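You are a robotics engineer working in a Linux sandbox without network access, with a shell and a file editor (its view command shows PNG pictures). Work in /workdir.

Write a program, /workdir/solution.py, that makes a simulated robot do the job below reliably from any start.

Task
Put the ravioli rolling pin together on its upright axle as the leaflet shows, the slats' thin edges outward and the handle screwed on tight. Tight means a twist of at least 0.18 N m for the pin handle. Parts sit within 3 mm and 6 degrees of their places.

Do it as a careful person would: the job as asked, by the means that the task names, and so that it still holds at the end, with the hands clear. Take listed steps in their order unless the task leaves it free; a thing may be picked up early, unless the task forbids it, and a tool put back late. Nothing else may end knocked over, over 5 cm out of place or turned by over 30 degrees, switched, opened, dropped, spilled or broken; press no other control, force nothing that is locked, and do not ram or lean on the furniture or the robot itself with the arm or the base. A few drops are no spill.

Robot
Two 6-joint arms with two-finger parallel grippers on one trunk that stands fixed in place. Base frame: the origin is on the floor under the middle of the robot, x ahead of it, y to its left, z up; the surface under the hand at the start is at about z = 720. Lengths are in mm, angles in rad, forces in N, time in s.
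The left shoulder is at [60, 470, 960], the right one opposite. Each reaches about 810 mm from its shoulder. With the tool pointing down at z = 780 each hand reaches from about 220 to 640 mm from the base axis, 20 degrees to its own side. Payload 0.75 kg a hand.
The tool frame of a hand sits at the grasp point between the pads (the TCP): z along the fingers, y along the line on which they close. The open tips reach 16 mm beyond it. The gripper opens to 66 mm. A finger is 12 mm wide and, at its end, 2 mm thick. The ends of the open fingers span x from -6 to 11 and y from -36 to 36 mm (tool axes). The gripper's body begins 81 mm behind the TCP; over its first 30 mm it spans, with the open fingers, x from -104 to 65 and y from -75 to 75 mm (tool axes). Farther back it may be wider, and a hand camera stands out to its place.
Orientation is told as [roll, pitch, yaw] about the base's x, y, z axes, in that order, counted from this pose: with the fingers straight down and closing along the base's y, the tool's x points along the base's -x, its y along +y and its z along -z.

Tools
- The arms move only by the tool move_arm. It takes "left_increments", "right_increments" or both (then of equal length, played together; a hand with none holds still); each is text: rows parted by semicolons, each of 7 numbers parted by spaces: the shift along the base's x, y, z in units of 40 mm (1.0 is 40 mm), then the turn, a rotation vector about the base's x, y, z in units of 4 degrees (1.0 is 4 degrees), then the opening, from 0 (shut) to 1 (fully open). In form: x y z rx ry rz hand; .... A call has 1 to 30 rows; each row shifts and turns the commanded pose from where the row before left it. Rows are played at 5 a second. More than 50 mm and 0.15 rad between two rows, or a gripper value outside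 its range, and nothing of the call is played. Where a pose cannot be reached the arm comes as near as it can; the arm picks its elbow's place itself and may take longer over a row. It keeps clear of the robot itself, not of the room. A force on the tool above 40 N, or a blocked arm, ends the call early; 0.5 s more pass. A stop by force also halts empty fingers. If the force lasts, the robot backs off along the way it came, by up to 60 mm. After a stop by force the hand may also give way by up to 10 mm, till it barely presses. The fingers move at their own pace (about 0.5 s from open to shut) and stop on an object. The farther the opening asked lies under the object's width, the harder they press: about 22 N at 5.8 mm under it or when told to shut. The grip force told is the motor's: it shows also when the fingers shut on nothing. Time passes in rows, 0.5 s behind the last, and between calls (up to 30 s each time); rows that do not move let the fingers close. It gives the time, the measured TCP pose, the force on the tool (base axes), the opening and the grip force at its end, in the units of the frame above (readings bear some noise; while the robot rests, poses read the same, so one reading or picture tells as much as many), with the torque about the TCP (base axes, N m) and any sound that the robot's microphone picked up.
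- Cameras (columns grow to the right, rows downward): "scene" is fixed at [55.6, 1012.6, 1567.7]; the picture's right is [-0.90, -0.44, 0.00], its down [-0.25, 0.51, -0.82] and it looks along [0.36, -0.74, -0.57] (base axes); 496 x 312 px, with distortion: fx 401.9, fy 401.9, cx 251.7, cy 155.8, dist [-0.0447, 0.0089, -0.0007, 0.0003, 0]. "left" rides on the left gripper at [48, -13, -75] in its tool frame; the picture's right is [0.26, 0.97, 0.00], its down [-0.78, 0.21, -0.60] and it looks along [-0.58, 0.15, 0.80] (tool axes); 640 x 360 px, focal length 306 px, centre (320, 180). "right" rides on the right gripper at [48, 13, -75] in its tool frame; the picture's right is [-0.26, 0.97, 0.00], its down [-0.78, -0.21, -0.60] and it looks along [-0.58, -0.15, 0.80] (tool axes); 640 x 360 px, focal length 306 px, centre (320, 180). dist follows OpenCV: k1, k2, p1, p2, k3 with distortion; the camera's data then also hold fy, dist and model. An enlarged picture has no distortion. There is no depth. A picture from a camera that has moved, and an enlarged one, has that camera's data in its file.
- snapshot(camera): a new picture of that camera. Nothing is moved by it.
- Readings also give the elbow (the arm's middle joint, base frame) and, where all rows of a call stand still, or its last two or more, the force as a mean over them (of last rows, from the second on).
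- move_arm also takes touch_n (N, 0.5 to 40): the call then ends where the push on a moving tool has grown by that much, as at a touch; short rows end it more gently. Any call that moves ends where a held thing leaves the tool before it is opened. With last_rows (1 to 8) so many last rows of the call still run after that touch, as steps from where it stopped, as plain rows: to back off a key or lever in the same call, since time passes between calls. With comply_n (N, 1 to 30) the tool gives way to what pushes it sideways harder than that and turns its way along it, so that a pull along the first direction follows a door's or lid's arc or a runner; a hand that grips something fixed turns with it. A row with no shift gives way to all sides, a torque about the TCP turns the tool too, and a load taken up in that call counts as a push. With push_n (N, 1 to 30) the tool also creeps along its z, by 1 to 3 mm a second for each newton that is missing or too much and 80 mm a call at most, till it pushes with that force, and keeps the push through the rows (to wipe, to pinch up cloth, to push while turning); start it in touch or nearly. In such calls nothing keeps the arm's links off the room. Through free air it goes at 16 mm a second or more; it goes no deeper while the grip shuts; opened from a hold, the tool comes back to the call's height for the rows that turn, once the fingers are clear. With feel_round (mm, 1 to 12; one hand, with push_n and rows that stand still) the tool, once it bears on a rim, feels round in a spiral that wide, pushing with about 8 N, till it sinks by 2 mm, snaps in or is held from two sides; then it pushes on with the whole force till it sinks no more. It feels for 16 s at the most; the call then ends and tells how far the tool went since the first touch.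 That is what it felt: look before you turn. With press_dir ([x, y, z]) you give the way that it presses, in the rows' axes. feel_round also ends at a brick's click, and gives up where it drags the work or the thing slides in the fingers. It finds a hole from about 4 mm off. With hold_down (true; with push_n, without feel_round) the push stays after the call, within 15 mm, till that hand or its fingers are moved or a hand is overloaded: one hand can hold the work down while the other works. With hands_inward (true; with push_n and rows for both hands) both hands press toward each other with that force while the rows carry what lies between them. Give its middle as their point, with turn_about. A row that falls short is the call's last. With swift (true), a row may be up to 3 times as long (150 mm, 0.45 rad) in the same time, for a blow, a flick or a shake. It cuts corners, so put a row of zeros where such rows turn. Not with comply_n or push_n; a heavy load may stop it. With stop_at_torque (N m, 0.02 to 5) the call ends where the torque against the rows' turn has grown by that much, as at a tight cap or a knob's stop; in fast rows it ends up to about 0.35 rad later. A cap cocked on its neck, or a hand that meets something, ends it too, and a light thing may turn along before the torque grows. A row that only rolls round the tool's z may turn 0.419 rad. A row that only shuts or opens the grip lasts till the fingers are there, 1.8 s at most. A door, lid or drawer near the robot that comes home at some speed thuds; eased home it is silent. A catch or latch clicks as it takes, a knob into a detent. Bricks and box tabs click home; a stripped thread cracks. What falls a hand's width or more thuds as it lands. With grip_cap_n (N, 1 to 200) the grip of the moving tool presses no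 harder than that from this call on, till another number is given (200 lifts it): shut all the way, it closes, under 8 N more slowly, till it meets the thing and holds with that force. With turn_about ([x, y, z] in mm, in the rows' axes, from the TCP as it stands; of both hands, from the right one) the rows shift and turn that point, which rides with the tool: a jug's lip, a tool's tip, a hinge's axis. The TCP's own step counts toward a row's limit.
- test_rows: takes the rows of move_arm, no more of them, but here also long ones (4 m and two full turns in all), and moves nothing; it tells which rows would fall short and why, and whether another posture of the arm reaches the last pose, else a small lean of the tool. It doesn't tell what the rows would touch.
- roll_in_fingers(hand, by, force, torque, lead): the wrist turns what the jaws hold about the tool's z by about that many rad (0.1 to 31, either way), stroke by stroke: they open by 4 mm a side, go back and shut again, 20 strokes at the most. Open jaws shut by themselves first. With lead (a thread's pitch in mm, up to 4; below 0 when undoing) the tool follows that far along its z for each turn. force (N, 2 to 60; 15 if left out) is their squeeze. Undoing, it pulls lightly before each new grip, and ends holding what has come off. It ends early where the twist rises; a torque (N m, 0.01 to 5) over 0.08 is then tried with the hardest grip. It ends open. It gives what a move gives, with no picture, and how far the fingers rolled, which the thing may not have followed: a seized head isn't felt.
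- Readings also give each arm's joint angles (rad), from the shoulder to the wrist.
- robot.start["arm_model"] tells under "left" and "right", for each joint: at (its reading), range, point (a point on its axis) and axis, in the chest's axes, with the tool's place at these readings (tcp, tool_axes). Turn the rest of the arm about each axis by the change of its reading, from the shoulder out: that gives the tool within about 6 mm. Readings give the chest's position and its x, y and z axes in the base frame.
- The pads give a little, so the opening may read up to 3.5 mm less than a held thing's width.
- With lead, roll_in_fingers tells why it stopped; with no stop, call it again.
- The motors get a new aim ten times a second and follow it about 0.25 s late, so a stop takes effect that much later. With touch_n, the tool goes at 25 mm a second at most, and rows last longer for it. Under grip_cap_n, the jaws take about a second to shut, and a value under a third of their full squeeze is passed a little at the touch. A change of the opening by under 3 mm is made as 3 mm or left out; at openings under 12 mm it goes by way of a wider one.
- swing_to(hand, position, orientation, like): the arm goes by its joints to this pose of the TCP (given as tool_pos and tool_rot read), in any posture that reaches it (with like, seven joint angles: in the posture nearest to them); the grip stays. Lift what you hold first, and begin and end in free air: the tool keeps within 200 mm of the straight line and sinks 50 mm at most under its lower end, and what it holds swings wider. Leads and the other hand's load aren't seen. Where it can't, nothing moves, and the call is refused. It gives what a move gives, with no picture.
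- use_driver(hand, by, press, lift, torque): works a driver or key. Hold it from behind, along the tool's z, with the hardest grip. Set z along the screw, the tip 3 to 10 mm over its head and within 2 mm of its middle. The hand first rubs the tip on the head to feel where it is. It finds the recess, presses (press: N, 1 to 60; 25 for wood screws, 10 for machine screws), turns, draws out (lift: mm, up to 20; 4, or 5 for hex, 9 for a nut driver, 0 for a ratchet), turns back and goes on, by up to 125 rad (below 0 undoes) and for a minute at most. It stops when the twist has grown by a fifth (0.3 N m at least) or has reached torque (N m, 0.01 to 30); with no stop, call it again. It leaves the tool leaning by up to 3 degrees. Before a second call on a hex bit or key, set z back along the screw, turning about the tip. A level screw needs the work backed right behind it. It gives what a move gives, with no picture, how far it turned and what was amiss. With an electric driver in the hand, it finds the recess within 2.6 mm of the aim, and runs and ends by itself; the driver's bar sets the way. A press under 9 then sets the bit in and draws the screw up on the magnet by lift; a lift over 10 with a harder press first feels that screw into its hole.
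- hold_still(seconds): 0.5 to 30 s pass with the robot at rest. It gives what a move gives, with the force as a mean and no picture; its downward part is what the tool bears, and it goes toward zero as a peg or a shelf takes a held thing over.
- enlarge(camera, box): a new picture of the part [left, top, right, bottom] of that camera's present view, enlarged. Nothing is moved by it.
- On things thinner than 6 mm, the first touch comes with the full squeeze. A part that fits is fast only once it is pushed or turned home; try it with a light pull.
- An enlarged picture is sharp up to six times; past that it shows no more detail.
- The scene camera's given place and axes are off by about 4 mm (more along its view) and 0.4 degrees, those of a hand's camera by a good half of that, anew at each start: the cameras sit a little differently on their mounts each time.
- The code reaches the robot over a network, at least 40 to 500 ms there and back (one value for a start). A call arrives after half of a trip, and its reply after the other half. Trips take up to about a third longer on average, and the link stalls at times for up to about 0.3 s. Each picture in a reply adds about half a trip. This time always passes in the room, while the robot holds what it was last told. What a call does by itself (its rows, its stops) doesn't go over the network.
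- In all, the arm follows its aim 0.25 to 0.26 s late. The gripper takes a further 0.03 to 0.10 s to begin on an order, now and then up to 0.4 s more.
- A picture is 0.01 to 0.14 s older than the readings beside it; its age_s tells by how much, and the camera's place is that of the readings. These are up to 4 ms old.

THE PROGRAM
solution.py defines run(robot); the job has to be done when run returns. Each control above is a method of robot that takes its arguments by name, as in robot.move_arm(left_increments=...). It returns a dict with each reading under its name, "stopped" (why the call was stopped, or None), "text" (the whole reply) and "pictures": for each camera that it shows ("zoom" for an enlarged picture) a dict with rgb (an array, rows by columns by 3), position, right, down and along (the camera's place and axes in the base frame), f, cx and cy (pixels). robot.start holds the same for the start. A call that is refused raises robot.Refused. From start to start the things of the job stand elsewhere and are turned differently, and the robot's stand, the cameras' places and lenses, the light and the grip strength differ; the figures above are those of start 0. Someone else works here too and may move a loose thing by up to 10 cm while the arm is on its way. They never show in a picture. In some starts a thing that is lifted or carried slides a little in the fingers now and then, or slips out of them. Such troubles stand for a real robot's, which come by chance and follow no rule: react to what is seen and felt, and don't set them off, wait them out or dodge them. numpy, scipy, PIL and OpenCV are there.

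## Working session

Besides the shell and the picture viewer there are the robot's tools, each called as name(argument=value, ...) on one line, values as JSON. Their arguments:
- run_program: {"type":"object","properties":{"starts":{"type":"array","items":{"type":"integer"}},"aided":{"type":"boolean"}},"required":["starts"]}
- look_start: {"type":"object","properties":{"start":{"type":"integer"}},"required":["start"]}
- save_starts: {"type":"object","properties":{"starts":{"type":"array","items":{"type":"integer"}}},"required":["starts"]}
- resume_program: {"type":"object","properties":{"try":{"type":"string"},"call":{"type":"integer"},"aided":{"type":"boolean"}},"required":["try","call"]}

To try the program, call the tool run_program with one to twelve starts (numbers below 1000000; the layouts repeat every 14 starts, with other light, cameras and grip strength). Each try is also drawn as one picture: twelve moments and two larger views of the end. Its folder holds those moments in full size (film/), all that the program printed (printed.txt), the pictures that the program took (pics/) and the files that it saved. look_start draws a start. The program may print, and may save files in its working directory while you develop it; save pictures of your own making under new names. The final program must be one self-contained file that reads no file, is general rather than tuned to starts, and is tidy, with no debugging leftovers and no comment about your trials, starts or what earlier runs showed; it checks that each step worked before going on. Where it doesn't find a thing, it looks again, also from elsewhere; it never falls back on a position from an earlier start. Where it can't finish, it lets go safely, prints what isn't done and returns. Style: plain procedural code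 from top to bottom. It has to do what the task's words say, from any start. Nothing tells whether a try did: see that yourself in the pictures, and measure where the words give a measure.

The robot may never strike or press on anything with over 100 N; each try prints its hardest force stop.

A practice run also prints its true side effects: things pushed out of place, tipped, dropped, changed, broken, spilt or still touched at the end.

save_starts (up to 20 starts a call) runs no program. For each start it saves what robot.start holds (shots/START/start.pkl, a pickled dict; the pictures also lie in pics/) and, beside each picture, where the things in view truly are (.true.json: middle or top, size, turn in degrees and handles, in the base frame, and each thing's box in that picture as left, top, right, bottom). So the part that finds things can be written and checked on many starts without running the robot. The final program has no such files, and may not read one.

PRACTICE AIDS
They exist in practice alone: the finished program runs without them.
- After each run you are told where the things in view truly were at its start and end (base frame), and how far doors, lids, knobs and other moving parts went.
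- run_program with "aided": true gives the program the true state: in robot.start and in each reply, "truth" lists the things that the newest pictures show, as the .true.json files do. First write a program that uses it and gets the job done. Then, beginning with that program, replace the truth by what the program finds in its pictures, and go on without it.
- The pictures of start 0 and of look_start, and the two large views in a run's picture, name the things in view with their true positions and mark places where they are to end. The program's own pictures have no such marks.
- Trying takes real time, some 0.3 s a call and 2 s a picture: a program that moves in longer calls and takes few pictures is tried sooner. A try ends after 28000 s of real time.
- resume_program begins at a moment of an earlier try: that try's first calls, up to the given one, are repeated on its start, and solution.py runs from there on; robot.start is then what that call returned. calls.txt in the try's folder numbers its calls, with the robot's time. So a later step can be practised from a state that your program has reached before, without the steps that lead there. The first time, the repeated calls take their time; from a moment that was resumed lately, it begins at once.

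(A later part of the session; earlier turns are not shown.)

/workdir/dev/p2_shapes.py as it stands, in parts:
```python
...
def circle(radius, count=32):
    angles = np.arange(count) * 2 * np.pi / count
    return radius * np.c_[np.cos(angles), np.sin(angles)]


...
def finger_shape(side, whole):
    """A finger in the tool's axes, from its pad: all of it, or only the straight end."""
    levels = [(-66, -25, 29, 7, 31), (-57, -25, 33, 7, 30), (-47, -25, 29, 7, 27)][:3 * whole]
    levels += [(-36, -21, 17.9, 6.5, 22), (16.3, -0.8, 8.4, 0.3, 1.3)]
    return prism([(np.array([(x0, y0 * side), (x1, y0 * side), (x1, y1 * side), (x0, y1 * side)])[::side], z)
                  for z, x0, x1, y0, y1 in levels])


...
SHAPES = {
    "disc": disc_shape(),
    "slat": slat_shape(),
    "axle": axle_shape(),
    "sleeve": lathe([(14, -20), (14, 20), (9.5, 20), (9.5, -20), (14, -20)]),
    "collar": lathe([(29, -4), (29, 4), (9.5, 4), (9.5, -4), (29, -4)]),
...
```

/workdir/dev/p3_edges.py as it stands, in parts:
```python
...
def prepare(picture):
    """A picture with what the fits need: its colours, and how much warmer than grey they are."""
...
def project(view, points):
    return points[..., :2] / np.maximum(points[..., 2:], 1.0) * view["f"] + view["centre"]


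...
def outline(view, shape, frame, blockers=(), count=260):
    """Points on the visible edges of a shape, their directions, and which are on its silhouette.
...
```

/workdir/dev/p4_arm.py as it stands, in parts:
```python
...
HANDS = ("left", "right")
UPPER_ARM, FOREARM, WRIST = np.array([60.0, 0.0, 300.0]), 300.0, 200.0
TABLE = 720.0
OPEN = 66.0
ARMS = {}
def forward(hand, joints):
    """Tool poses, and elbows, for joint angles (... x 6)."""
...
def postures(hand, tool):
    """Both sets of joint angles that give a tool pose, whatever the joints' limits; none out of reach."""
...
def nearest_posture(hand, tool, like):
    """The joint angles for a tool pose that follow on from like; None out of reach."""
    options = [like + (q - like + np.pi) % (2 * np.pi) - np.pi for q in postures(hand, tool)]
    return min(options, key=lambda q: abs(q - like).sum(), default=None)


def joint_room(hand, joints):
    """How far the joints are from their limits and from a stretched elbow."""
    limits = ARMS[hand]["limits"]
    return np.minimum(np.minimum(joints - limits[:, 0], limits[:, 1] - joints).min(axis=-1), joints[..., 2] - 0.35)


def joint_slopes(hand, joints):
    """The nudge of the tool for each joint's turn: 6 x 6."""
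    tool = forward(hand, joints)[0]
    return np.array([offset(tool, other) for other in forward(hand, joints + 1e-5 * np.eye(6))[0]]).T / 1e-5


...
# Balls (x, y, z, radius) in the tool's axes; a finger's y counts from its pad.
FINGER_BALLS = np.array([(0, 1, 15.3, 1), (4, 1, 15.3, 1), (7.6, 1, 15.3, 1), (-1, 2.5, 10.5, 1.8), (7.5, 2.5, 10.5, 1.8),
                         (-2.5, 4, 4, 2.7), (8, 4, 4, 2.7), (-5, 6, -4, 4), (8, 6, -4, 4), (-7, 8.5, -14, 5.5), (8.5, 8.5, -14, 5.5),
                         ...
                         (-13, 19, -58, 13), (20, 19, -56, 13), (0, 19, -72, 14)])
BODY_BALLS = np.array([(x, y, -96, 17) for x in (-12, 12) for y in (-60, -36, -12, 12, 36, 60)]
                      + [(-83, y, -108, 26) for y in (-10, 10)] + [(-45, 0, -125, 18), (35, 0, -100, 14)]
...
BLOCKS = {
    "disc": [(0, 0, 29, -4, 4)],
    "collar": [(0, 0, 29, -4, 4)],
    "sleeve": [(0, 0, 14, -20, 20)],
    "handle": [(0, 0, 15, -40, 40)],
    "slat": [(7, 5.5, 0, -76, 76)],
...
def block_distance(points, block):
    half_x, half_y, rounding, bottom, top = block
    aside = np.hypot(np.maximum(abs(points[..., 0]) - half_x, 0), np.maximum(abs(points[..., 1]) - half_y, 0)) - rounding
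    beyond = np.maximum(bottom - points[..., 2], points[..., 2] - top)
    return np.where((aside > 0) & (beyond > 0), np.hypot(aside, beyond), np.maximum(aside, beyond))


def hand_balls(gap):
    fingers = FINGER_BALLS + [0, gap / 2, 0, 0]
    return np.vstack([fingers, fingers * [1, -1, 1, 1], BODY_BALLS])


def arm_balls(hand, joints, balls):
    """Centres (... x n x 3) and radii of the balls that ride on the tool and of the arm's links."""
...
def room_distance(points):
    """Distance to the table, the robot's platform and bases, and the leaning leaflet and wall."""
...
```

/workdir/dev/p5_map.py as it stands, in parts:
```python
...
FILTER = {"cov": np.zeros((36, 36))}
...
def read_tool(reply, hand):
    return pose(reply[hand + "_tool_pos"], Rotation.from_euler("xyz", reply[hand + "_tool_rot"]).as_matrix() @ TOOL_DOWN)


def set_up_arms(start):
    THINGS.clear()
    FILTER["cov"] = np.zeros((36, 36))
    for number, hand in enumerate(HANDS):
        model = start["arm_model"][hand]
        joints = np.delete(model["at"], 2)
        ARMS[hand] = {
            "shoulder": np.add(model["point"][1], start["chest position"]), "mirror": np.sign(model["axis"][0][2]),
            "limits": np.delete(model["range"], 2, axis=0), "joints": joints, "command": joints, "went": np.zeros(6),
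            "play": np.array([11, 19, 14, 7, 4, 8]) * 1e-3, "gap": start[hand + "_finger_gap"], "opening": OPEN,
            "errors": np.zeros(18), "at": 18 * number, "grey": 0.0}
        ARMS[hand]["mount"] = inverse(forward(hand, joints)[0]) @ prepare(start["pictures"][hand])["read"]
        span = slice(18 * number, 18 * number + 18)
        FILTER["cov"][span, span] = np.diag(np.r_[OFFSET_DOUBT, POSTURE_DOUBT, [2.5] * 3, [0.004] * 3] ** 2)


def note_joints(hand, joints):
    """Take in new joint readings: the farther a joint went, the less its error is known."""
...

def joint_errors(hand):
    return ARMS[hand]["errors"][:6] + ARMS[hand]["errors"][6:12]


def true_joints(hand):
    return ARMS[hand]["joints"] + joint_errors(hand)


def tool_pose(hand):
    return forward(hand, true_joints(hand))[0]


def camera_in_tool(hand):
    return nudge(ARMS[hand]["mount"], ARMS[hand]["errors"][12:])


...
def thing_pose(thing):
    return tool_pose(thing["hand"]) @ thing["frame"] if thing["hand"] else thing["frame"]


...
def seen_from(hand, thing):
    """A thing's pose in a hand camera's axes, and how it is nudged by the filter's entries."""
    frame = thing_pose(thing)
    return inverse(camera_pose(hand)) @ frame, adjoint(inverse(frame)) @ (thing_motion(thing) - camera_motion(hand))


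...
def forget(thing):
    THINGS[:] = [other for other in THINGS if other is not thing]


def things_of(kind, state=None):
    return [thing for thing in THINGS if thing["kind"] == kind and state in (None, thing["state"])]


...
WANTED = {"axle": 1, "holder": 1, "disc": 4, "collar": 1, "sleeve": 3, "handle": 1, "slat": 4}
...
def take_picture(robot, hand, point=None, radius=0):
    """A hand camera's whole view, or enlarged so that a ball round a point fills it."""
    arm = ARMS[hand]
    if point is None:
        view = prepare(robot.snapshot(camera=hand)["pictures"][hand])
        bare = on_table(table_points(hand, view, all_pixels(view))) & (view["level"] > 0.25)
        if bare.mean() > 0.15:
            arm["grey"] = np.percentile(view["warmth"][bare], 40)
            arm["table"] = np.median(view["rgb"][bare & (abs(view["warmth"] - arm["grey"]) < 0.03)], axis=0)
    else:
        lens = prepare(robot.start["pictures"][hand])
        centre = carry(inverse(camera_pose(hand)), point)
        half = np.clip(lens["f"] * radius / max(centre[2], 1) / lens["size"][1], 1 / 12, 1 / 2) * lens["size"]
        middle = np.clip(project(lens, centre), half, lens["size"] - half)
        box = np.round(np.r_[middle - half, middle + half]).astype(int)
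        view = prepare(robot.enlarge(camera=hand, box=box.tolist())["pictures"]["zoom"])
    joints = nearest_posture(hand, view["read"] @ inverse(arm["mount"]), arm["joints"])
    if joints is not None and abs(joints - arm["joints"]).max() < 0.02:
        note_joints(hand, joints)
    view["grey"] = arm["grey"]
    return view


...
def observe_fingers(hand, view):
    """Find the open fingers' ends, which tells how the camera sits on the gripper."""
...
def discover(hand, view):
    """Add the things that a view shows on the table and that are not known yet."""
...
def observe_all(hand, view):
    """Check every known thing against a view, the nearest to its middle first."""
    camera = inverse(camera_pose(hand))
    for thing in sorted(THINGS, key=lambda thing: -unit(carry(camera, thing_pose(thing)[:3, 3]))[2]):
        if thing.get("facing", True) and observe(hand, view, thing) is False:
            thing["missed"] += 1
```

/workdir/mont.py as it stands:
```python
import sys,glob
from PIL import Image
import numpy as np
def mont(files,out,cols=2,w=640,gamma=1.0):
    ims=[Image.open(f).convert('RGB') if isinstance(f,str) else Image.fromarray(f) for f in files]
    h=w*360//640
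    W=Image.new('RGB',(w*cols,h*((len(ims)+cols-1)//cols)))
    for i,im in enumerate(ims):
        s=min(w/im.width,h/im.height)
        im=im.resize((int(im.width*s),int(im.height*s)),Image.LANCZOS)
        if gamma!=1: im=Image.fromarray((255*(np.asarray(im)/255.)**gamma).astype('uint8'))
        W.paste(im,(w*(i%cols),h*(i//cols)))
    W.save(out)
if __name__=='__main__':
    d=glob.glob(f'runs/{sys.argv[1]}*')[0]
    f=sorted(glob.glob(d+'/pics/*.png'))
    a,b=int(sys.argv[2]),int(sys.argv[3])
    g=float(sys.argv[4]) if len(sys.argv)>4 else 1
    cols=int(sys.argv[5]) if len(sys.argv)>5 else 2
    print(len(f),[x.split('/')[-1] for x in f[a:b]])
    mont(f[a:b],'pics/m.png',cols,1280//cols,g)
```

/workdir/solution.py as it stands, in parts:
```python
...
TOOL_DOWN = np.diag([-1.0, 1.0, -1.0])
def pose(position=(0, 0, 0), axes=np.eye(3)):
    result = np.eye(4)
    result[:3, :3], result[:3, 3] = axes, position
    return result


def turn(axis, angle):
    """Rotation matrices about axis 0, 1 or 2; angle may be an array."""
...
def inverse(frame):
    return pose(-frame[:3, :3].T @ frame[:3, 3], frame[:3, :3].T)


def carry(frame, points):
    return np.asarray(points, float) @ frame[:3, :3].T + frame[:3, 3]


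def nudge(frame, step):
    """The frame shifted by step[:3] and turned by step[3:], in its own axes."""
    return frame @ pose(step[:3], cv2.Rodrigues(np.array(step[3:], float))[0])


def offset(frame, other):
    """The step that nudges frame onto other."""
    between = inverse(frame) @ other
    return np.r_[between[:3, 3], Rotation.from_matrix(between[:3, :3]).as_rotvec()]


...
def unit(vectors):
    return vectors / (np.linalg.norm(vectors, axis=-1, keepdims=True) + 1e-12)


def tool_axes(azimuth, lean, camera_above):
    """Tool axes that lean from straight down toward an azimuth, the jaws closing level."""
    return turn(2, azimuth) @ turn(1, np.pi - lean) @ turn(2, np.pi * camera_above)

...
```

```bash
cd /workdir && python3 - <<'EOF'
import re
p='dev/p2_shapes.py'; s=open(p).read()
s=s.replace("levels += [(-36, -21, 17.9, 6.5, 22), (16.3, -0.8, 8.4, 0.3, 1.3)]","levels += [(-36, -20.3, 17.8, 5.2, 24.7), (16, -1.8, 9, 0, 0.05)]")
s=s.replace("[(-66, -25, 29, 7, 31), (-57, -25, 33, 7, 30), (-47, -25, 29, 7, 27)]","[(-66, -25, 29, 7, 33), (-57, -25, 33, 7, 33), (-47, -25, 29, 6, 30)]")
open(p,'w').write(s)
p='dev/p4_arm.py'; s=open(p).read()
s=s.replace("300.0, 200.0\n","300.0, 199.6\n")
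a=s.index("FINGER_BALLS = "); b=s.index("BODY_BALLS = ")
s=s[:a]+'''FINGER_BALLS = np.array([(-1, 1, 15, 1), (3.5, 1, 15, 1), (8, 1, 15, 1), (-2, 2, 10.5, 1.7), (8, 2, 10.5, 1.7),
                         (-3.3, 3.5, 4, 2.6), (8.4, 3.5, 4, 2.6), (-5, 5.8, -4, 4), (8, 5.8, -4, 4), (-7, 8.6, -14, 5.7),
                         (8.5, 8.6, -14, 5.7), (-9, 12, -26, 8), (8, 12, -26, 8), (-12, 16, -40, 11), (9, 16, -40, 11),
                         (-13, 20, -58, 13), (20, 20, -56, 13), (0, 20, -72, 14)])
'''+s[b:]
open(p,'w').write(s)
p='dev/p5_map.py'; s=open(p).read()
s=s.replace('''    joints = nearest_posture(hand, view["read"] @ inverse(arm["mount"]), arm["joints"])
    if joints is not None and abs(joints - arm["joints"]).max() < 0.02:
        note_joints(hand, joints)
''','')
s=s.replace('''"joints": joints, "command": joints, "went": np.zeros(6),
            "play": np.array([11, 19, 14, 7, 4, 8]) * 1e-3, "gap": start[hand + "_finger_gap"], "opening": OPEN,
''','''"joints": joints, "command": None, "learnt": np.zeros((2, 6)),
            "read": read_tool(start, hand), "gap": start[hand + "_finger_gap"], "opening": OPEN,
''')
s=s.replace('''ARMS[hand]["mount"] = inverse(forward(hand, joints)[0]) @ prepare(start["pictures"][hand])["read"]''','''ARMS[hand]["mount"] = inverse(read_tool(start, hand)) @ prepare(start["pictures"][hand])["read"]''')
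s=s.replace('''def joint_errors(hand):''','''def take_in(reply):
    """Note a reply's finger gaps and joint angles; the tool's pose sharpens the coarse angles."""
    weights = 1 / np.repeat([0.3, 0.001], 3)
    for hand, arm in ARMS.items():
        tool, arm["gap"] = read_tool(reply, hand), reply[hand + "_finger_gap"]
        if np.linalg.norm(offset(arm["read"], tool) * weights) > 0.7:
            joints = np.delete(reply[hand + "_joint angles"], 2)
            slopes = joint_slopes(hand, joints) * weights[:, None]
            miss = offset(forward(hand, joints)[0], tool) * weights
            note_joints(hand, joints + np.linalg.solve(slopes.T @ slopes + np.eye(6) / 6e-4 ** 2, slopes.T @ miss))
            arm["read"] = tool


def joint_errors(hand):''')
open(p,'w').write(s)
EOF
cat > dev/p6_move.py <<'EOF'

# ---------------------------------------------------------------- moving the arms

LOAD_BALLS = {
    "disc": np.c_[circle(24, 12), np.zeros(12), np.full(12, 6)],
    "collar": np.c_[circle(24, 12), np.zeros(12), np.full(12, 6)],
    "sleeve": np.array([(0, 0, z, 16) for z in (-8, 8)], float),
    "handle": np.array([(0, 0, z, 16) for z in (-28, -10, 10, 28)], float),
    "slat": np.array([(0, 0, z, 9) for z in range(-70, 71, 14)], float),
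}


class Trouble(Exception):
    """A step did not go as it should."""


def other_hand(hand):
    return HANDS[1 - HANDS.index(hand)]


def load_of(hand):
    return next((thing for thing in THINGS if thing["hand"] == hand), None)


def clearance(hand, joints, gap=None, ignore=(), loaded=False):
    """How far a hand, its arm and, if loaded, what it holds keep from everything, at true joint angles."""
    balls, load, other = hand_balls(ARMS[hand]["gap"] if gap is None else gap), load_of(hand), other_hand(hand)
    if loaded and load:
        riding = LOAD_BALLS[load["kind"]]
        balls = np.vstack([balls, np.c_[carry(load["frame"], riding[:, :3]), riding[:, 3]]])
    centres, radii = arm_balls(hand, joints, balls)
    distance = room_distance(centres)
    for thing in THINGS:
        if thing is not load and not any(thing is spared for spared in ignore):
            inside = carry(inverse(thing_pose(thing)), centres)
            distance = np.minimum.reduce([distance] + [block_distance(inside, block) for block in BLOCKS[thing["kind"]]])
    theirs, sizes = arm_balls(other, true_joints(other), hand_balls(ARMS[other]["gap"]))
    squares = (centres ** 2).sum(axis=-1)[..., None] + (theirs ** 2).sum(axis=-1) - 2 * centres @ theirs.T
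    distance = np.minimum(distance, (np.sqrt(np.maximum(squares, 0)) - sizes).min(axis=-1) - 15)
    slack = np.where(radii > 10, 4, 0)
    return (distance - radii - slack).min(axis=-1)


def leads(hand, joints):
    """How far the command must lie from these joint angles to move each joint down (row 0) or up (row 1).

    Gravity makes the soft joints sag, and friction holds them until the command is some way ahead.
    """
    heights = forward(hand, np.vstack([joints, joints + 1e-4 * np.eye(6)]))[0][:, 2] @ [0, 0, -110, 1]
    levers = (heights[1:] - heights[0]) / 1e-4
    sag = levers * np.array([0, 4.6, 2.6, 10, 7, 0]) * 1e-5
    play = np.array([4, 1, 6.5, 3, 2, 3]) * 1e-3 + abs(levers) * np.array([0, 2, 0, 0, 0, 0]) * 1e-5
    return np.array([sag - play, sag + play]) + ARMS[hand]["learnt"]


def commands_along(hand, path):
    """Commands that take the joints along a path of true angles, and the way each joint goes last."""
    arm, commands = ARMS[hand], []
    place, went = arm["joints"], np.zeros(6)
    lead = np.zeros(6) if arm["command"] is None else arm["command"] - place
    for joints in np.asarray(path) - joint_errors(hand):
        moving = abs(joints - place) > 4e-4
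        went = np.where(moving, np.sign(joints - place), went)
        lead = np.where(moving, np.where(went > 0, *leads(hand, joints)[::-1]), lead)
        place = np.where(moving, joints, place)
        commands.append(place + lead)
    return np.array(commands), went


def check_load(hand):
    load = load_of(hand)
    if load and ARMS[hand]["opening"] == 0 and ARMS[hand]["gap"] < 0.45 * load["width"]:
        forget(load)
        raise Trouble("the %s slipped out of the fingers" % load["kind"])


def swing(robot, hand, joints):
    """Go to true joint angles by the joints; in two halves where the robot finds no way."""
    command = commands_along(hand, [joints])[0][0]
    tool = forward(hand, command)[0]
    try:
        reply = robot.swing_to(hand=hand, position=tool[:3, 3].tolist(), like=np.insert(command, 2, 0).tolist(),
                               orientation=Rotation.from_matrix(tool[:3, :3] @ TOOL_DOWN).as_euler("xyz").tolist())
    except robot.Refused as refusal:
        if abs(joints - true_joints(hand)).max() < 0.1:
            raise Trouble("the %s arm can't go on: %s" % (hand, refusal))
        swing(robot, hand, (joints + true_joints(hand)) / 2)
        return swing(robot, hand, joints)
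    take_in(reply)
    ARMS[hand]["command"] = None if reply["stopped"] else command
    check_load(hand)
    if reply["stopped"]:
        raise Trouble("the %s arm was stopped: %s" % (hand, reply["stopped"]))


def plan_path(hand, goal):
    """Joint angles to pass on a free way to the goal, or None."""
    start = true_joints(hand)
    margin = min(20, clearance(hand, np.array([start, goal]), loaded=True).min() - 3)

    def free(first, last):
        path = np.linspace(first, last, int(abs((last - first) * [1, 1, 1, 0.5, 0.5, 0.3]).max() / 0.025) + 3)
        return all(clearance(hand, part, loaded=True).min() > margin for part in (path[1::6], path))

    if free(start, goal):
        return [goal]
    spread = DICE.uniform(0.05, 0.6, (600, 1))
    vias = start + (goal - start) * DICE.uniform(-0.2, 1.2, (600, 1)).clip(0, 1)
    vias += spread * (DICE.normal(size=(600, 6)) * [0.4, 0.4, 0.5, 0.6, 0.6, 0.6] - [0, 0.8, 0, 0, 0, 0])
    vias = vias[(joint_room(hand, vias) > 0.05) & (abs(vias[:, 4]) < 1.7) & (clearance(hand, vias, loaded=True) > margin + 10)]
    reached, reaching = [], []
    for via in vias[np.argsort(np.linalg.norm(vias - start, axis=1) + np.linalg.norm(vias - goal, axis=1))][:200]:
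        reached, reaching = reached + [via] * free(start, via), reaching + [via] * free(via, goal)
        pairs = [(via, last) for last in reaching[:-6:-1] if reached and reached[-1] is via]
        pairs += [(first, via) for first in reached[:-6:-1] if reaching and reaching[-1] is via]
        for first, last in pairs:
            if free(first, last):
                return [first] + [last] * (last is not first) + [goal]
    return None


def travel(robot, hand, goal):
    """Go to true joint angles on a way that keeps clear of everything."""
    path = plan_path(hand, goal)
    if path is None:
        raise Trouble("no free way for the %s arm" % hand)
    for joints in path:
        start = true_joints(hand)
        for share in np.linspace(0, 1, int(abs(joints - start).max() / 0.9) + 2)[1:]:
            swing(robot, hand, start + share * (joints - start))


def follow(hand, joints, tools):
    """The joint angles along tool poses, going on from these, as far as the arm can follow."""
    path = []
    for tool in tools:
        ahead = nearest_posture(hand, tool, joints)
        if ahead is None or joint_room(hand, ahead) < 0.03 or abs(ahead - joints).max() > 0.5:
            break
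        joints = ahead
        path.append(joints)
    return np.array(path).reshape(-1, 6)


def straight(start, goal, step):
    """Tool poses on a straight line, at most a step apart."""
    way = offset(start, goal)
    count = int(max(np.linalg.norm(way[:3]), 250 * np.linalg.norm(way[3:])) / step) + 1
    return [nudge(start, share * way) for share in np.r_[0.3 / count, np.linspace(0, 1, count + 1)[1:]]]


def play(robot, hand, commands):
    """Send joint commands as rows, with the fingers' opening as it is set."""
    arm = ARMS[hand]
    for first in range(0, len(commands), 30):
        tools = forward(hand, np.vstack([arm["command"], commands[first:first + 30]]))[0]
        turns = Rotation.from_matrix(tools[1:, :3, :3] @ tools[:-1, :3, :3].transpose(0, 2, 1)).as_rotvec()
        rows = np.c_[np.diff(tools[:, :3, 3], axis=0) / 40, np.degrees(turns) / 4, np.full(len(turns), arm["opening"] / OPEN)]
        reply = robot.move_arm(**{hand + "_increments": "; ".join(" ".join("%.5f" % value for value in row) for row in rows)})
        take_in(reply)
        arm["command"] = None if reply["stopped"] else commands[first:first + 30][-1]
        check_load(hand)
        if reply["stopped"]:
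            raise Trouble("the %s arm was stopped: %s" % (hand, reply["stopped"]))


def trace(robot, hand, tools, touching=False):
    """Lead the tool through true poses. In free air, what is missed at the end teaches the joints' leads."""
    arm = ARMS[hand]
    if arm["command"] is None:
        swing(robot, hand, true_joints(hand))
    path = follow(hand, true_joints(hand), tools)
    if len(path) < len(tools):
        raise Trouble("the %s arm can't reach" % hand)
    far = abs(path[-1] - true_joints(hand)).max() > 0.04
    commands, went = commands_along(hand, path)
    play(robot, hand, np.vstack([commands, commands[-1]]))
    if not touching:
        shares = np.where(np.array([went < 0, went > 0]), 1, 0.4 * far) * abs(went)
        arm["learnt"] = np.clip(arm["learnt"] + shares * (path[-1] - true_joints(hand)), -0.012, 0.012)


def glide(robot, hand, goal, step=10, touching=False):
    trace(robot, hand, straight(tool_pose(hand), goal, step), touching)


def distance_to(hand, goal, point=(0, 0, 10)):
    """How far a point of the tool is from where it should be; a turn counts over a lever of 60 mm."""
    miss = offset(tool_pose(hand), goal)
    return max(np.linalg.norm(miss[:3] + np.cross(miss[3:], point)), 60 * np.linalg.norm(miss[3:]))


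def settle(robot, hand, goal, within, point=(0, 0, 10)):
    for _ in range(8):
        if distance_to(hand, goal, point) < within:
            break
        glide(robot, hand, goal, 6)


def set_fingers(robot, hand, opening):
    arm = ARMS[hand]
    if arm["command"] is None:
        swing(robot, hand, true_joints(hand))
    arm["opening"] = opening
    play(robot, hand, np.tile(arm["command"], (3, 1)))
EOF
cat > dev/p7_look.py <<'EOF'

# ---------------------------------------------------------------- finding the parts

SURVEY = [("left", (480, 200), -0.5), ("right", (480, -120), 0.5), ("left", (420, 420), 0.2), ("right", (400, -260), -0.2),
          ("left", (380, 120), -1.2), ("right", (400, 0), 1.2), ("left", (620, 330), 0.0), ("right", (620, -150), 0.3),
          ("left", (300, 330), 2.5), ("right", (300, -150), -2.5), ("left", (640, 120), -0.6), ("left", (560, 540), 0.5),
          ("right", (580, -400), -0.3), ("left", (300, 560), 1.5), ("right", (300, -480), -1.5), ("right", (660, 40), 0.9)]


def park(robot, hand):
    travel(robot, hand, np.array([0.0, -0.5, 1.5, 0.0, 1.4, 0.0]))


def sight_is_free(eye, point, spare=25):
    ray = point + np.linspace(spare, np.linalg.norm(eye - point), 25)[:, None] * unit(eye - point)
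    return all(block_distance(carry(inverse(thing_pose(thing)), ray), block).min() > 3
               for thing in THINGS for block in BLOCKS[thing["kind"]])


def go_to_see(robot, hand, point, distance, heading, tilt, spare=25):
    """Bring a hand's camera to look at a point, as nearly as can be toward a heading, tilted from straight down."""
    options, mount = [], inverse(camera_in_tool(hand))
    wanted = tool_axes(heading, tilt, False)[:, 2]
    for spread in np.linspace(0, 0.7, 250):
        along = unit(wanted + spread * DICE.normal(size=3))
        axes = tool_axes(np.arctan2(along[1], along[0]), np.arccos(-along[2]), False) @ turn(2, DICE.uniform(-np.pi, np.pi))
        eye = point - distance * (1 + 0.4 * abs(spread * DICE.normal())) * along
        for joints in postures(hand, pose(eye, axes) @ mount):
            if joint_room(hand, joints) > 0.1 and 0.2 < abs(joints[4]) < 1.7:
                cost = 5 * np.linalg.norm(along - wanted) + 2 * np.linalg.norm(eye - point) / distance
                options.append((cost + 0.25 * np.linalg.norm(joints - true_joints(hand)), joints, eye))
    for _, joints, eye in sorted(options, key=lambda option: option[0]):
        if clearance(hand, joints, loaded=True) > 30 and sight_is_free(eye, point, spare):
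            return travel(robot, hand, joints)
    raise Trouble("the %s camera can't get a view" % hand)


def look(robot, hand):
    """Check all things in a hand camera's view, give up those that are gone, and find those not known."""
    view = take_picture(robot, hand)
    observe_all(hand, view)
    for thing in [thing for thing in THINGS if thing["missed"] > 1 and thing["state"] == "loose"]:
        forget(thing)
    discover(hand, view)
    return view


def look_closely(robot, hand, point, radius, things):
    """Fit some things to an enlarged picture of a ball round a point; tells of each whether it was found."""
    view = take_picture(robot, hand, point, radius)
    return [observe(hand, view, thing) for thing in things]


def missing_kinds():
    return [kind for kind, count in WANTED.items() if len(things_of(kind)) < count]


def survey(robot, least):
    """Look over the table, from at least so many places, until everything is found."""
    for number, (hand, place, heading) in enumerate(SURVEY):
        if number >= least and not missing_kinds():
            break
        if ARMS[hand]["opening"] < OPEN:
            set_fingers(robot, hand, OPEN)
        go_to_see(robot, hand, np.r_[place, TABLE + 30], 380 if number < 6 else 300, heading, 0.45, 150)
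        look(robot, hand)
        if place[1] * ARMS[hand]["mirror"] > -150:
            park(robot, hand)
EOF
cat > dev/wrap.py <<'EOF'


# ---------------------------------------------------------------- development harness
import pickle, time, sys, traceback
np.set_printoptions(precision=1, suppress=True, linewidth=200)
KIND={'notched disc':'disc','spacer sleeve':'sleeve','long slat':'slat','end collar':'collar','pin handle':'handle','pin axle':'axle','slat holder':'holder'}
class Rec:
    def __init__(s,robot): s.r=robot; s.start=robot.start; s.Refused=robot.Refused; s.log=[]; s.n=0; s.t=0; s.truth=[]
    def __getattr__(s,n):
        def f(**k):
            s.n+=1
            try: r=getattr(s.r,n)(**k)
            except s.Refused as e:
                say('REFUSED',n,str(e)[:150]); raise
            s.t=r.get('t',s.t); s.truth=r.get('truth') or s.truth; s.last=r
            if r.get('stopped'): say('STOPPED',n,r['stopped'])
            if 't' in r:
                extra=[l for l in r['text'].split('\n') if l.strip() and l.split(':')[0] not in r]
                if extra: say('TEXT',n,' | '.join(extra)[:300])
            s.log.append((s.n,n,k,{a:b for a,b in r.items() if a not in('pictures','text')}))
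            return r
        return f
REC=[None]; LINES=[]; VIEWS=[]
def say(*a):
    LINES.append('[%d %.0fs] '%(REC[0].n,REC[0].t)+' '.join('%.2f'%x if isinstance(x,float) else str(x) for x in a))
def state(): return dict(THINGS=THINGS,FILTER=FILTER,ARMS=ARMS,start=REC[0].start,n=REC[0].n)
def mark(name):
    say('MARK',name); pickle.dump(state(),open('state_%s.pkl'%name,'wb'))
def restore(path):
    d=pickle.load(open(path,'rb')); THINGS[:]=d['THINGS']; FILTER.update(d['FILTER']); ARMS.update(d['ARMS']); REC[0].start=d['start']; REC[0].n=d['n']
def against_truth():
    o=[]
    for t in REC[0].truth:
        k=KIND.get(t['name']); c=np.array(t['centre'],float)
        if k is None or not things_of(k): continue
        if k in('axle','holder'): c[2]=720
        e=min((thing_pose(x)[:3,3]-c for x in things_of(k)),key=np.linalg.norm); o.append('%s%s'%(k[:3],e.round().astype(int).tolist()))
    return ' '.join(o).replace(', ',',')
_take_picture=take_picture
def take_picture(robot,hand,point=None,radius=0):
    v=_take_picture(robot,hand,point,radius); flush_view()
    VIEWS.append((REC[0].n,hand,v,pickle.dumps(dict(state(),start=None)))); return v
def flush_view():
    while VIEWS:
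        n,hand,v,st=VIEWS.pop()
        im=(255*np.clip(v['rgb'],0,1)**.7).astype('uint8')
        for shape,frame,col in v.get('drawn',[]):
            p=outline(v,shape,frame,v.get('blockers',()),count=300)[0]
            for u in project(v,carry(frame,p)): cv2.circle(im,(int(round(u[0]*16)),int(round(u[1]*16))),6,col,-1,cv2.LINE_AA,4)
        cv2.putText(im,'%d %s'%(n,hand),(5,18),0,.6,(255,255,0),1)
        cv2.imwrite('v%04d.jpg'%n,im[...,::-1]); open('v%04d.pkl'%n,'wb').write(st)
_observe=observe; _fit_shape=fit_shape; LASTFIT=[None]
def fit_shape(*a,**k):
    LASTFIT[0]=_fit_shape(*a,**k); return LASTFIT[0]
def observe(hand,view,thing,*a,**k):
    g=seen_from(hand,thing)[0]; r=_observe(hand,view,thing,*a,**k); f=LASTFIT[0]
    if r is not None:
        view.setdefault('drawn',[]).append((SHAPES[thing['kind']],seen_from(hand,thing)[0],(0,255,0) if r else (255,0,0)))
        d=offset(g,f['frame'])
        if view['f']>320 or not r or thing['hand']: say('  obs',hand[0],thing['kind'],thing['state'],r,'share',float(f['share']),f['count'],d[:3],np.degrees(d[3:]))
    return r
_settle=settle
def settle(robot,hand,goal,within,point=(0,0,10)):
    n=REC[0].n; d=distance_to(hand,goal,point); _settle(robot,hand,goal,within,point); say('  settle',d,'->',distance_to(hand,goal,point),'in',REC[0].n-n)
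_run=run
def run(robot):
    robot=REC[0]=Rec(robot); t0=time.process_time()
    try: (dev_run if 'dev_run' in globals() else _run)(robot)
    except Exception: say(traceback.format_exc())
    flush_view(); say('cpu',time.process_time()-t0)
    pickle.dump(robot.log,open('log.pkl','wb')); open('say.txt','w').write('\n'.join(LINES)+'\n'); print(*LINES[-3:],sep='\n')
EOF
cat > build.sh <<'EOF'
#!/bin/bash
# build.sh            -> final program;  build.sh dev [x.py] -> with logging harness (and an experiment)
cd /workdir
cat dev/p[0-9]_*.py > /tmp/all.py
if [ "$1" = dev ]; then cat /tmp/all.py dev/wrap.py $2 > solution.py; else grep -v '^ *\(say\|mark\)(' /tmp/all.py > solution.py; fi
python3 -m py_compile solution.py && (python3 -m pyflakes solution.py 2>/dev/null | head); wc -l solution.py
EOF
chmod +x build.sh
cat > dev/p9_run.py <<'EOF'


def run(robot):
    set_up_arms(robot.start)
    for hand in HANDS:
        view = take_picture(robot, hand)
        observe_fingers(hand, view)
        observe_all(hand, view)
        discover(hand, view)
        say(hand, ARMS[hand]["errors"][12:15], against_truth())
    for hand in HANDS:
        park(robot, hand)
    survey(robot, 6)
    say(missing_kinds(), against_truth())
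    mark("surveyed")
EOF
./build.sh dev
```

```text
1140 solution.py
```

run_program(starts=[0,7], aided=true)

```text
start 0: the program ran to its end; ended at 39 s after 22 calls; force stops 0; side effects: none; picture: runs/009_start0/film.png
truly, at the start (base frame, mm): notched disc middle [579.0, -175.0, 724.0], turned 169.0 degrees; spacer sleeve middle [251.0, 324.0, 740.0], turned 158.0 degrees; notched disc middle [343.0, -105.0, 724.0], turned 101.0 degrees; spacer sleeve middle [562.0, 340.0, 740.0], turned -32.0 degrees; notched disc middle [329.0, -289.0, 724.0], turned -2.0 degrees; spacer sleeve middle [676.0, 270.0, 740.0], turned 97.0 degrees; notched disc middle [476.0, -106.0, 724.0], turned -47.0 degrees; long slat middle [477.0, 208.0, 804.0], turned -180.0 degrees; long slat middle [533.0, 208.0, 804.0], turned -180.0 degrees; long slat middle [477.0, 152.0, 804.0], turned -180.0 degrees; long slat middle [533.0, 152.0, 804.0], turned -180.0 degrees; end collar middle [670.0, 119.0, 724.0], turned 34.0 degrees; pin handle middle [351.0, 142.0, 734.0], turned 177.0 degrees; pin axle middle [535.0, 20.0, 859.0], turned -90.0 degrees; slat holder middle [505.0, 180.0, 747.0], turned -90.0 degrees
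truly, at the end (base frame, mm): notched disc middle [579.0, -175.0, 724.0], turned 169.0 degrees; spacer sleeve middle [251.0, 324.0, 740.0], turned 158.0 degrees; notched disc middle [343.0, -105.0, 724.0], turned 101.0 degrees; spacer sleeve middle [562.0, 340.0, 740.0], turned -32.0 degrees; notched disc middle [329.0, -289.0, 724.0], turned -2.0 degrees; spacer sleeve middle [676.0, 270.0, 740.0], turned 97.0 degrees; notched disc middle [476.0, -106.0, 724.0], turned -47.0 degrees; long slat middle [477.0, 208.0, 804.0], turned -180.0 degrees; long slat middle [533.0, 208.0, 804.0], turned -180.0 degrees; long slat middle [477.0, 152.0, 804.0], turned -180.0 degrees; long slat middle [533.0, 152.0, 804.0], turned -180.0 degrees; end collar middle [670.0, 119.0, 724.0], turned 34.0 degrees; pin handle middle [351.0, 142.0, 734.0], turned 177.0 degrees
[22 39s] [] dis[1,1,0] sle[0,3,0] dis[0,1,0] sle[1,4,0] dis[0,1,0] sle[2,3,0] dis[1,2,0] sla[1,3,0] sla[1,3,0] sla[1,3,0] sla[1,3,0] col[2,2,0] han[0,3,0]
[22 39s] MARK surveyed
[22 39s] cpu 8.14

start 7: the program ran to its end; ended at 0 s after 1 calls; force stops 0; side effects: none; picture: runs/009_start7/film.png
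truly, at the start (base frame, mm): notched disc middle [600.0, -309.0, 724.0], turned -70.0 degrees; spacer sleeve middle [560.0, 552.0, 740.0], turned 6.0 degrees; notched disc middle [343.0, 64.0, 724.0], turned -105.0 degrees; spacer sleeve middle [562.0, 383.0, 740.0], turned -161.0 degrees; notched disc middle [345.0, -59.0, 724.0], turned 104.0 degrees; spacer sleeve middle [526.0, 444.0, 740.0], turned 144.0 degrees; notched disc middle [427.0, -175.0, 724.0], turned 45.0 degrees; long slat middle [555.0, 305.0, 804.0], turned 159.0 degrees; long slat middle [607.0, 284.0, 804.0], turned 159.0 degrees; long slat middle [535.0, 252.0, 804.0], turned 159.0 degrees; long slat middle [587.0, 232.0, 804.0], turned 159.0 degrees; end collar middle [300.0, 213.0, 724.0], turned -143.0 degrees; pin handle middle [420.0, 191.0, 734.0], turned -155.0 degrees; pin axle middle [535.0, 70.0, 859.0], turned -90.0 degrees
truly, at the end (base frame, mm): notched disc middle [600.0, -309.0, 724.0], turned -70.0 degrees; spacer sleeve middle [560.0, 552.0, 740.0], turned 6.0 degrees; notched disc middle [343.0, 64.0, 724.0], turned -105.0 degrees; spacer sleeve middle [562.0, 383.0, 740.0], turned -161.0 degrees; notched disc middle [345.0, -59.0, 724.0], turned 104.0 degrees; spacer sleeve middle [526.0, 444.0, 740.0], turned 144.0 degrees; notched disc middle [427.0, -175.0, 724.0], turned 45.0 degrees; long slat middle [555.0, 305.0, 804.0], turned 159.0 degrees; long slat middle [607.0, 284.0, 804.0], turned 159.0 degrees; long slat middle [535.0, 252.0, 804.0], turned 159.0 degrees; long slat middle [587.0, 232.0, 804.0], turned 159.0 degrees; end collar middle [300.0, 213.0, 724.0], turned -143.0 degrees; pin handle middle [420.0, 191.0, 734.0], turned -155.0 degrees;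 pin axle middle [535.0, 70.0, 859.0], turned -90.0 degrees
[1 0s] Traceback (most recent call last):
  File "solution.py", line 1137, in run
    try: (dev_run if 'dev_run' in globals() else _run)(robot)
         ~~~~~~~~~~~~~~~~~~~~~~~~~~~~~~~~~~~~~~~~~~~~~^^^^^^^
  File "solution.py", line 1063, in run
    discover(hand, view)
    ~~~~~~~~^^^^^^^^^^^^
  File "solution.py", line 738, in discover
    light, dark = wood_masks(hand, view)
                  ~~~~~~~~~~^^^^^^^^^^^^
  File "solution.py", line 703, in wood_masks
    red, green, blue = np.moveaxis(view["rgb"] / ARMS[hand]["table"] * ARMS[hand]["table"].mean(), -1, 0)
                                                 ~~~~~~~~~~^^^^^^^^^
KeyError: 'table'

[1 0s] cpu 0.10
```

```bash
cd /workdir && sed -i 's/"at": 18 \* number, "grey": 0.0}/"at": 18 * number, "grey": 0.0, "table": np.ones(3)}/' dev/p5_map.py && cat > v.py <<'EOF'
import sys,glob
from mont import mont
d=sorted(glob.glob('runs/%s*'%sys.argv[1]))[-1]
a,b=int(sys.argv[2]),int(sys.argv[3]); cols=int(sys.argv[4]) if len(sys.argv)>4 else 2
f=[x for x in sorted(glob.glob(d+'/v*.jpg')) if a<=int(x[-8:-4])<=b]
print([x[-8:-4] for x in f]); mont(f,'pics/m.png',cols,min(640,1440//cols))
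EOF
cat runs/009_start0/say.txt; python3 v.py 009_start0 0 100 3; cat runs/009_start0/calls.txt | cut -c1-150 | head
```

```text
[1 0s] left [2. 1. 6.] sle[317,33,0] sle[6,17,0] sle[7,16,0] sla[4,15,0] sla[4,15,0] sla[4,15,0] sla[4,15,0] col[5,14,0] hol[4,15,0]
[2 0s]   obs r holder fixed False share 0.10 94 [-78.2  25.4 -58.1] [ 3.1  6.8 -3.9]
[2 0s] right [ 3.7 -1.6 -0. ] dis[-13,-18,0] sle[317,33,0] dis[-6,-1,0] sle[6,17,0] dis[-20,1,0] sle[7,16,0] dis[-7,-10,0] sla[4,15,0] sla[4,15,0] sla[4,15,0] sla[4,15,0] col[5,14,0] han[11,-2,0] axl[2,-15,0] hol[4,15,0]
[21 36s]   obs r handle loose False share 0.48 216 [0.2 0.8 0.5] [-0.3  0.2  0. ]
[22 39s] [] dis[1,1,0] sle[0,3,0] dis[0,1,0] sle[1,4,0] dis[0,1,0] sle[2,3,0] dis[1,2,0] sla[1,3,0] sla[1,3,0] sla[1,3,0] sla[1,3,0] col[2,2,0] han[0,3,0]
[22 39s] MARK surveyed
[22 39s] cpu 8.14
['0001', '0002', '0007', '0009', '0012', '0014', '0017', '0021']
1 0.3 s snapshot
2 3.7 s snapshot
3 9.4 s swing_to
4 11.3 s swing_to
5 13.0 s swing_to
6 15.0 s swing_to
7 15.5 s snapshot
8 18.0 s swing_to
9 18.5 s snapshot
10 20.9 s swing_to
```

View /workdir/pics/m.png

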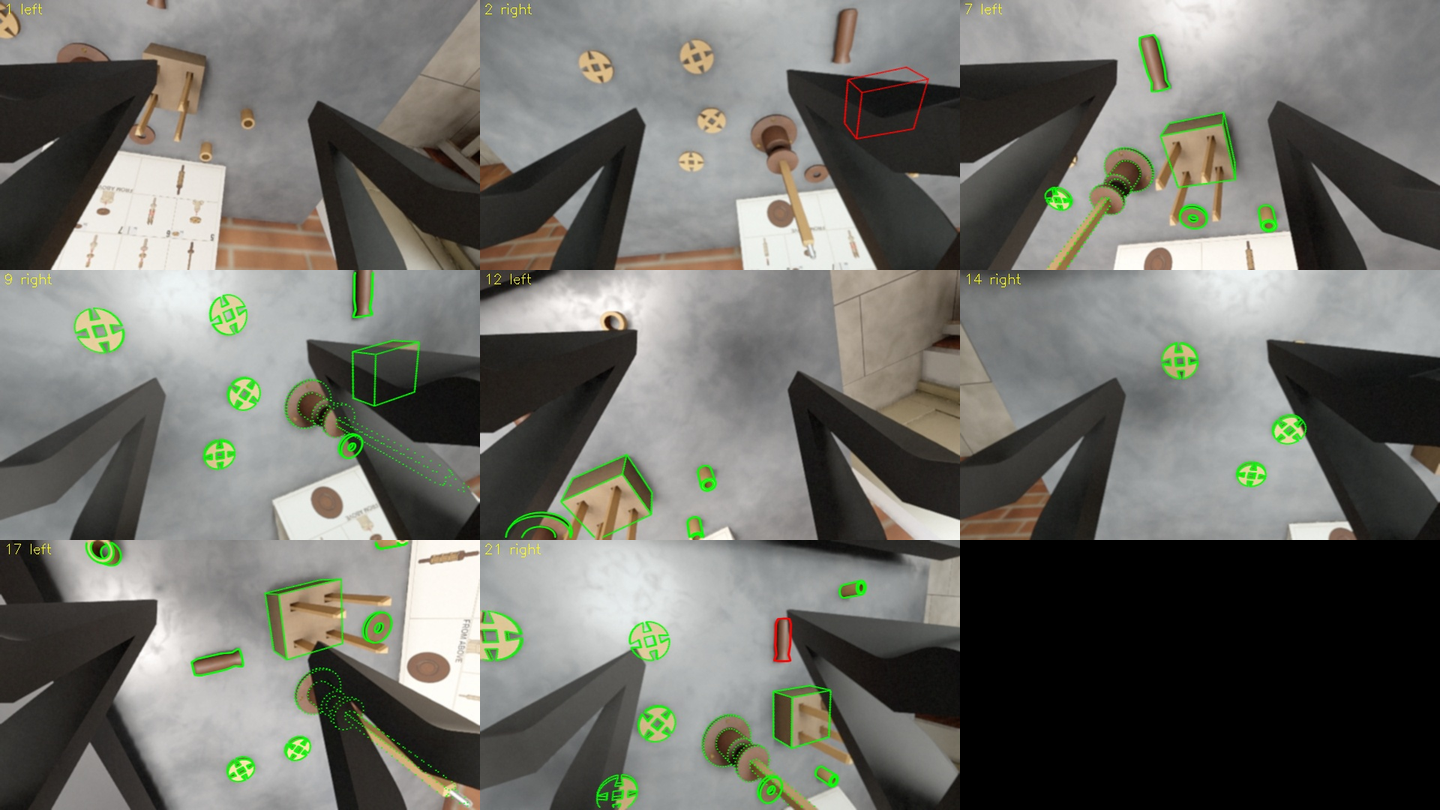

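```bash
cd /workdir && cat > dev/x1.py <<'EOF'
def dev_run(robot):
    restore('/workdir/runs/009_start0/state_surveyed.pkl')
    ax=things_of('axle')[0]; P=lambda z: carry(ax['frame'],[0,0,z])
    park(robot,'left')
    for heading,tilt in ((0.8,1.5),(0.0,1.4),(1.2,0.9)):
        go_to_see(robot,'right',P(230),170,heading,tilt); look(robot,'right')
        take_picture(robot,'right',P(255),22)
        go_to_see(robot,'right',P(80),220,heading,tilt,60); look(robot,'right')
        take_picture(robot,'right',P(55),65)
    h=things_of('handle')[0]
    park(robot,'right')
    for heading,tilt in ((0,0),(np.pi,1.0),(-np.pi/2,.8),(0,.8)):
        go_to_see(robot,'left',h['frame'][:3,3],170,heading,tilt,50); look(robot,'left'); take_picture(robot,'left',h['frame'][:3,3],45)
    for t,tilt in ((things_of('collar')[0],.3),(things_of('sleeve')[1],.9)):
        go_to_see(robot,'left',t['frame'][:3,3],170,-.6,tilt,50); look(robot,'left'); take_picture(robot,'left',t['frame'][:3,3],34)
    say(against_truth())
EOF
./build.sh dev dev/x1.py
```

```text
1156 solution.py
```

resume_program(try="009_start0", call=22, aided=true)

```text
start 0: the program ran to its end; ended at 99 s after 44 calls; force stops 0; side effects: none; picture: runs/010_start0/film.png
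truly, at the start (base frame, mm): notched disc middle [579.0, -175.0, 724.0], turned 169.0 degrees; spacer sleeve middle [251.0, 324.0, 740.0], turned 158.0 degrees; notched disc middle [343.0, -105.0, 724.0], turned 101.0 degrees; spacer sleeve middle [562.0, 340.0, 740.0], turned -32.0 degrees; notched disc middle [329.0, -289.0, 724.0], turned -2.0 degrees; spacer sleeve middle [676.0, 270.0, 740.0], turned 97.0 degrees; notched disc middle [476.0, -106.0, 724.0], turned -47.0 degrees; long slat middle [477.0, 208.0, 804.0], turned -180.0 degrees; long slat middle [533.0, 208.0, 804.0], turned -180.0 degrees; long slat middle [477.0, 152.0, 804.0], turned -180.0 degrees; long slat middle [533.0, 152.0, 804.0], turned -180.0 degrees; end collar middle [670.0, 119.0, 724.0], turned 34.0 degrees; pin handle middle [351.0, 142.0, 734.0], turned 177.0 degrees; pin axle middle [535.0, 20.0, 859.0], turned -90.0 degrees; slat holder middle [505.0, 180.0, 747.0], turned -90.0 degrees
truly, at the end (base frame, mm): notched disc middle [579.0, -175.0, 724.0], turned 169.0 degrees; spacer sleeve middle [251.0, 324.0, 740.0], turned 158.0 degrees; spacer sleeve middle [562.0, 340.0, 740.0], turned -32.0 degrees; spacer sleeve middle [676.0, 270.0, 740.0], turned 97.0 degrees; notched disc middle [476.0, -106.0, 724.0], turned -47.0 degrees; long slat middle [477.0, 208.0, 804.0], turned -180.0 degrees; long slat middle [533.0, 208.0, 804.0], turned -180.0 degrees; long slat middle [477.0, 152.0, 804.0], turned -180.0 degrees; long slat middle [533.0, 152.0, 804.0], turned -180.0 degrees; end collar middle [670.0, 119.0, 724.0], turned 34.0 degrees; pin handle middle [351.0, 142.0, 734.0], turned 177.0 degrees; slat holder middle [505.0, 180.0, 747.0], turned -90.0 degrees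; pin axle middle [535.0, 20.0, 859.0], turned -90.0 degrees
[65 96s]   obs l handle loose False share 0.51 245 [ 0.1  0.  -0.7] [ 0.1  0.1 -0. ]
[66 96s] Traceback (most recent call last):
  File "solution.py", line 1137, in run
    try: (dev_run if 'dev_run' in globals() else _run)(robot)
         ~~~~~~~~~~~~~~~~~~~~~~~~~~~~~~~~~~~~~~~~~~~~~^^^^^^^
  File "solution.py", line 1155, in dev_run
    go_to_see(robot,'left',t['frame'][:3,3],170,-.6,tilt,50); look(robot,'left'); take_picture(robot,'left',t['frame'][:3,3],34)
    ~~~~~~~~~^^^^^^^^^^^^^^^^^^^^^^^^^^^^^^^^^^^^^^^^^^^^^^^
  File "solution.py", line 1021, in go_to_see
    raise Trouble("the %s camera can't get a view" % hand)
<run_path>.Trouble: the left camera can't get a view

[66 96s] cpu 3.45
```

```bash
cd /workdir && cat runs/010_start0/say.txt | head -30; ls runs/010_start0/pics/*.png | wc -l; python3 v.py 010_start0 0 100 3
```

```text
[33 53s]   obs r axle fixed False share 0.44 94 [-0.1  0.1 -0.3] [-0.2 -0.2  0. ]
[37 58s]   obs r axle fixed False share 0.51 245 [0.1 0.1 0.2] [ 0.1 -0.2 -0. ]
[52 79s]   obs l handle loose False share 0.51 260 [ 1.5  1.1 -0.3] [0.2 0.1 0.1]
[60 89s]   obs l handle loose False share 0.54 259 [-0.6  1.6  0.6] [0.3 0.1 0.1]
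[65 96s]   obs l handle loose False share 0.51 245 [ 0.1  0.  -0.7] [ 0.1  0.1 -0. ]
[66 96s] Traceback (most recent call last):
  File "solution.py", line 1137, in run
    try: (dev_run if 'dev_run' in globals() else _run)(robot)
         ~~~~~~~~~~~~~~~~~~~~~~~~~~~~~~~~~~~~~~~~~~~~~^^^^^^^
  File "solution.py", line 1155, in dev_run
    go_to_see(robot,'left',t['frame'][:3,3],170,-.6,tilt,50); look(robot,'left'); take_picture(robot,'left',t['frame'][:3,3],34)
    ~~~~~~~~~^^^^^^^^^^^^^^^^^^^^^^^^^^^^^^^^^^^^^^^^^^^^^^^
  File "solution.py", line 1021, in go_to_see
    raise Trouble("the %s camera can't get a view" % hand)
<run_path>.Trouble: the left camera can't get a view

[66 96s] cpu 3.45
20
['0026', '0027', '0029', '0030', '0033', '0034', '0037', '0038', '0042', '0043', '0045', '0046', '0052', '0053', '0056', '0057', '0060', '0061', '0065', '0066']
```

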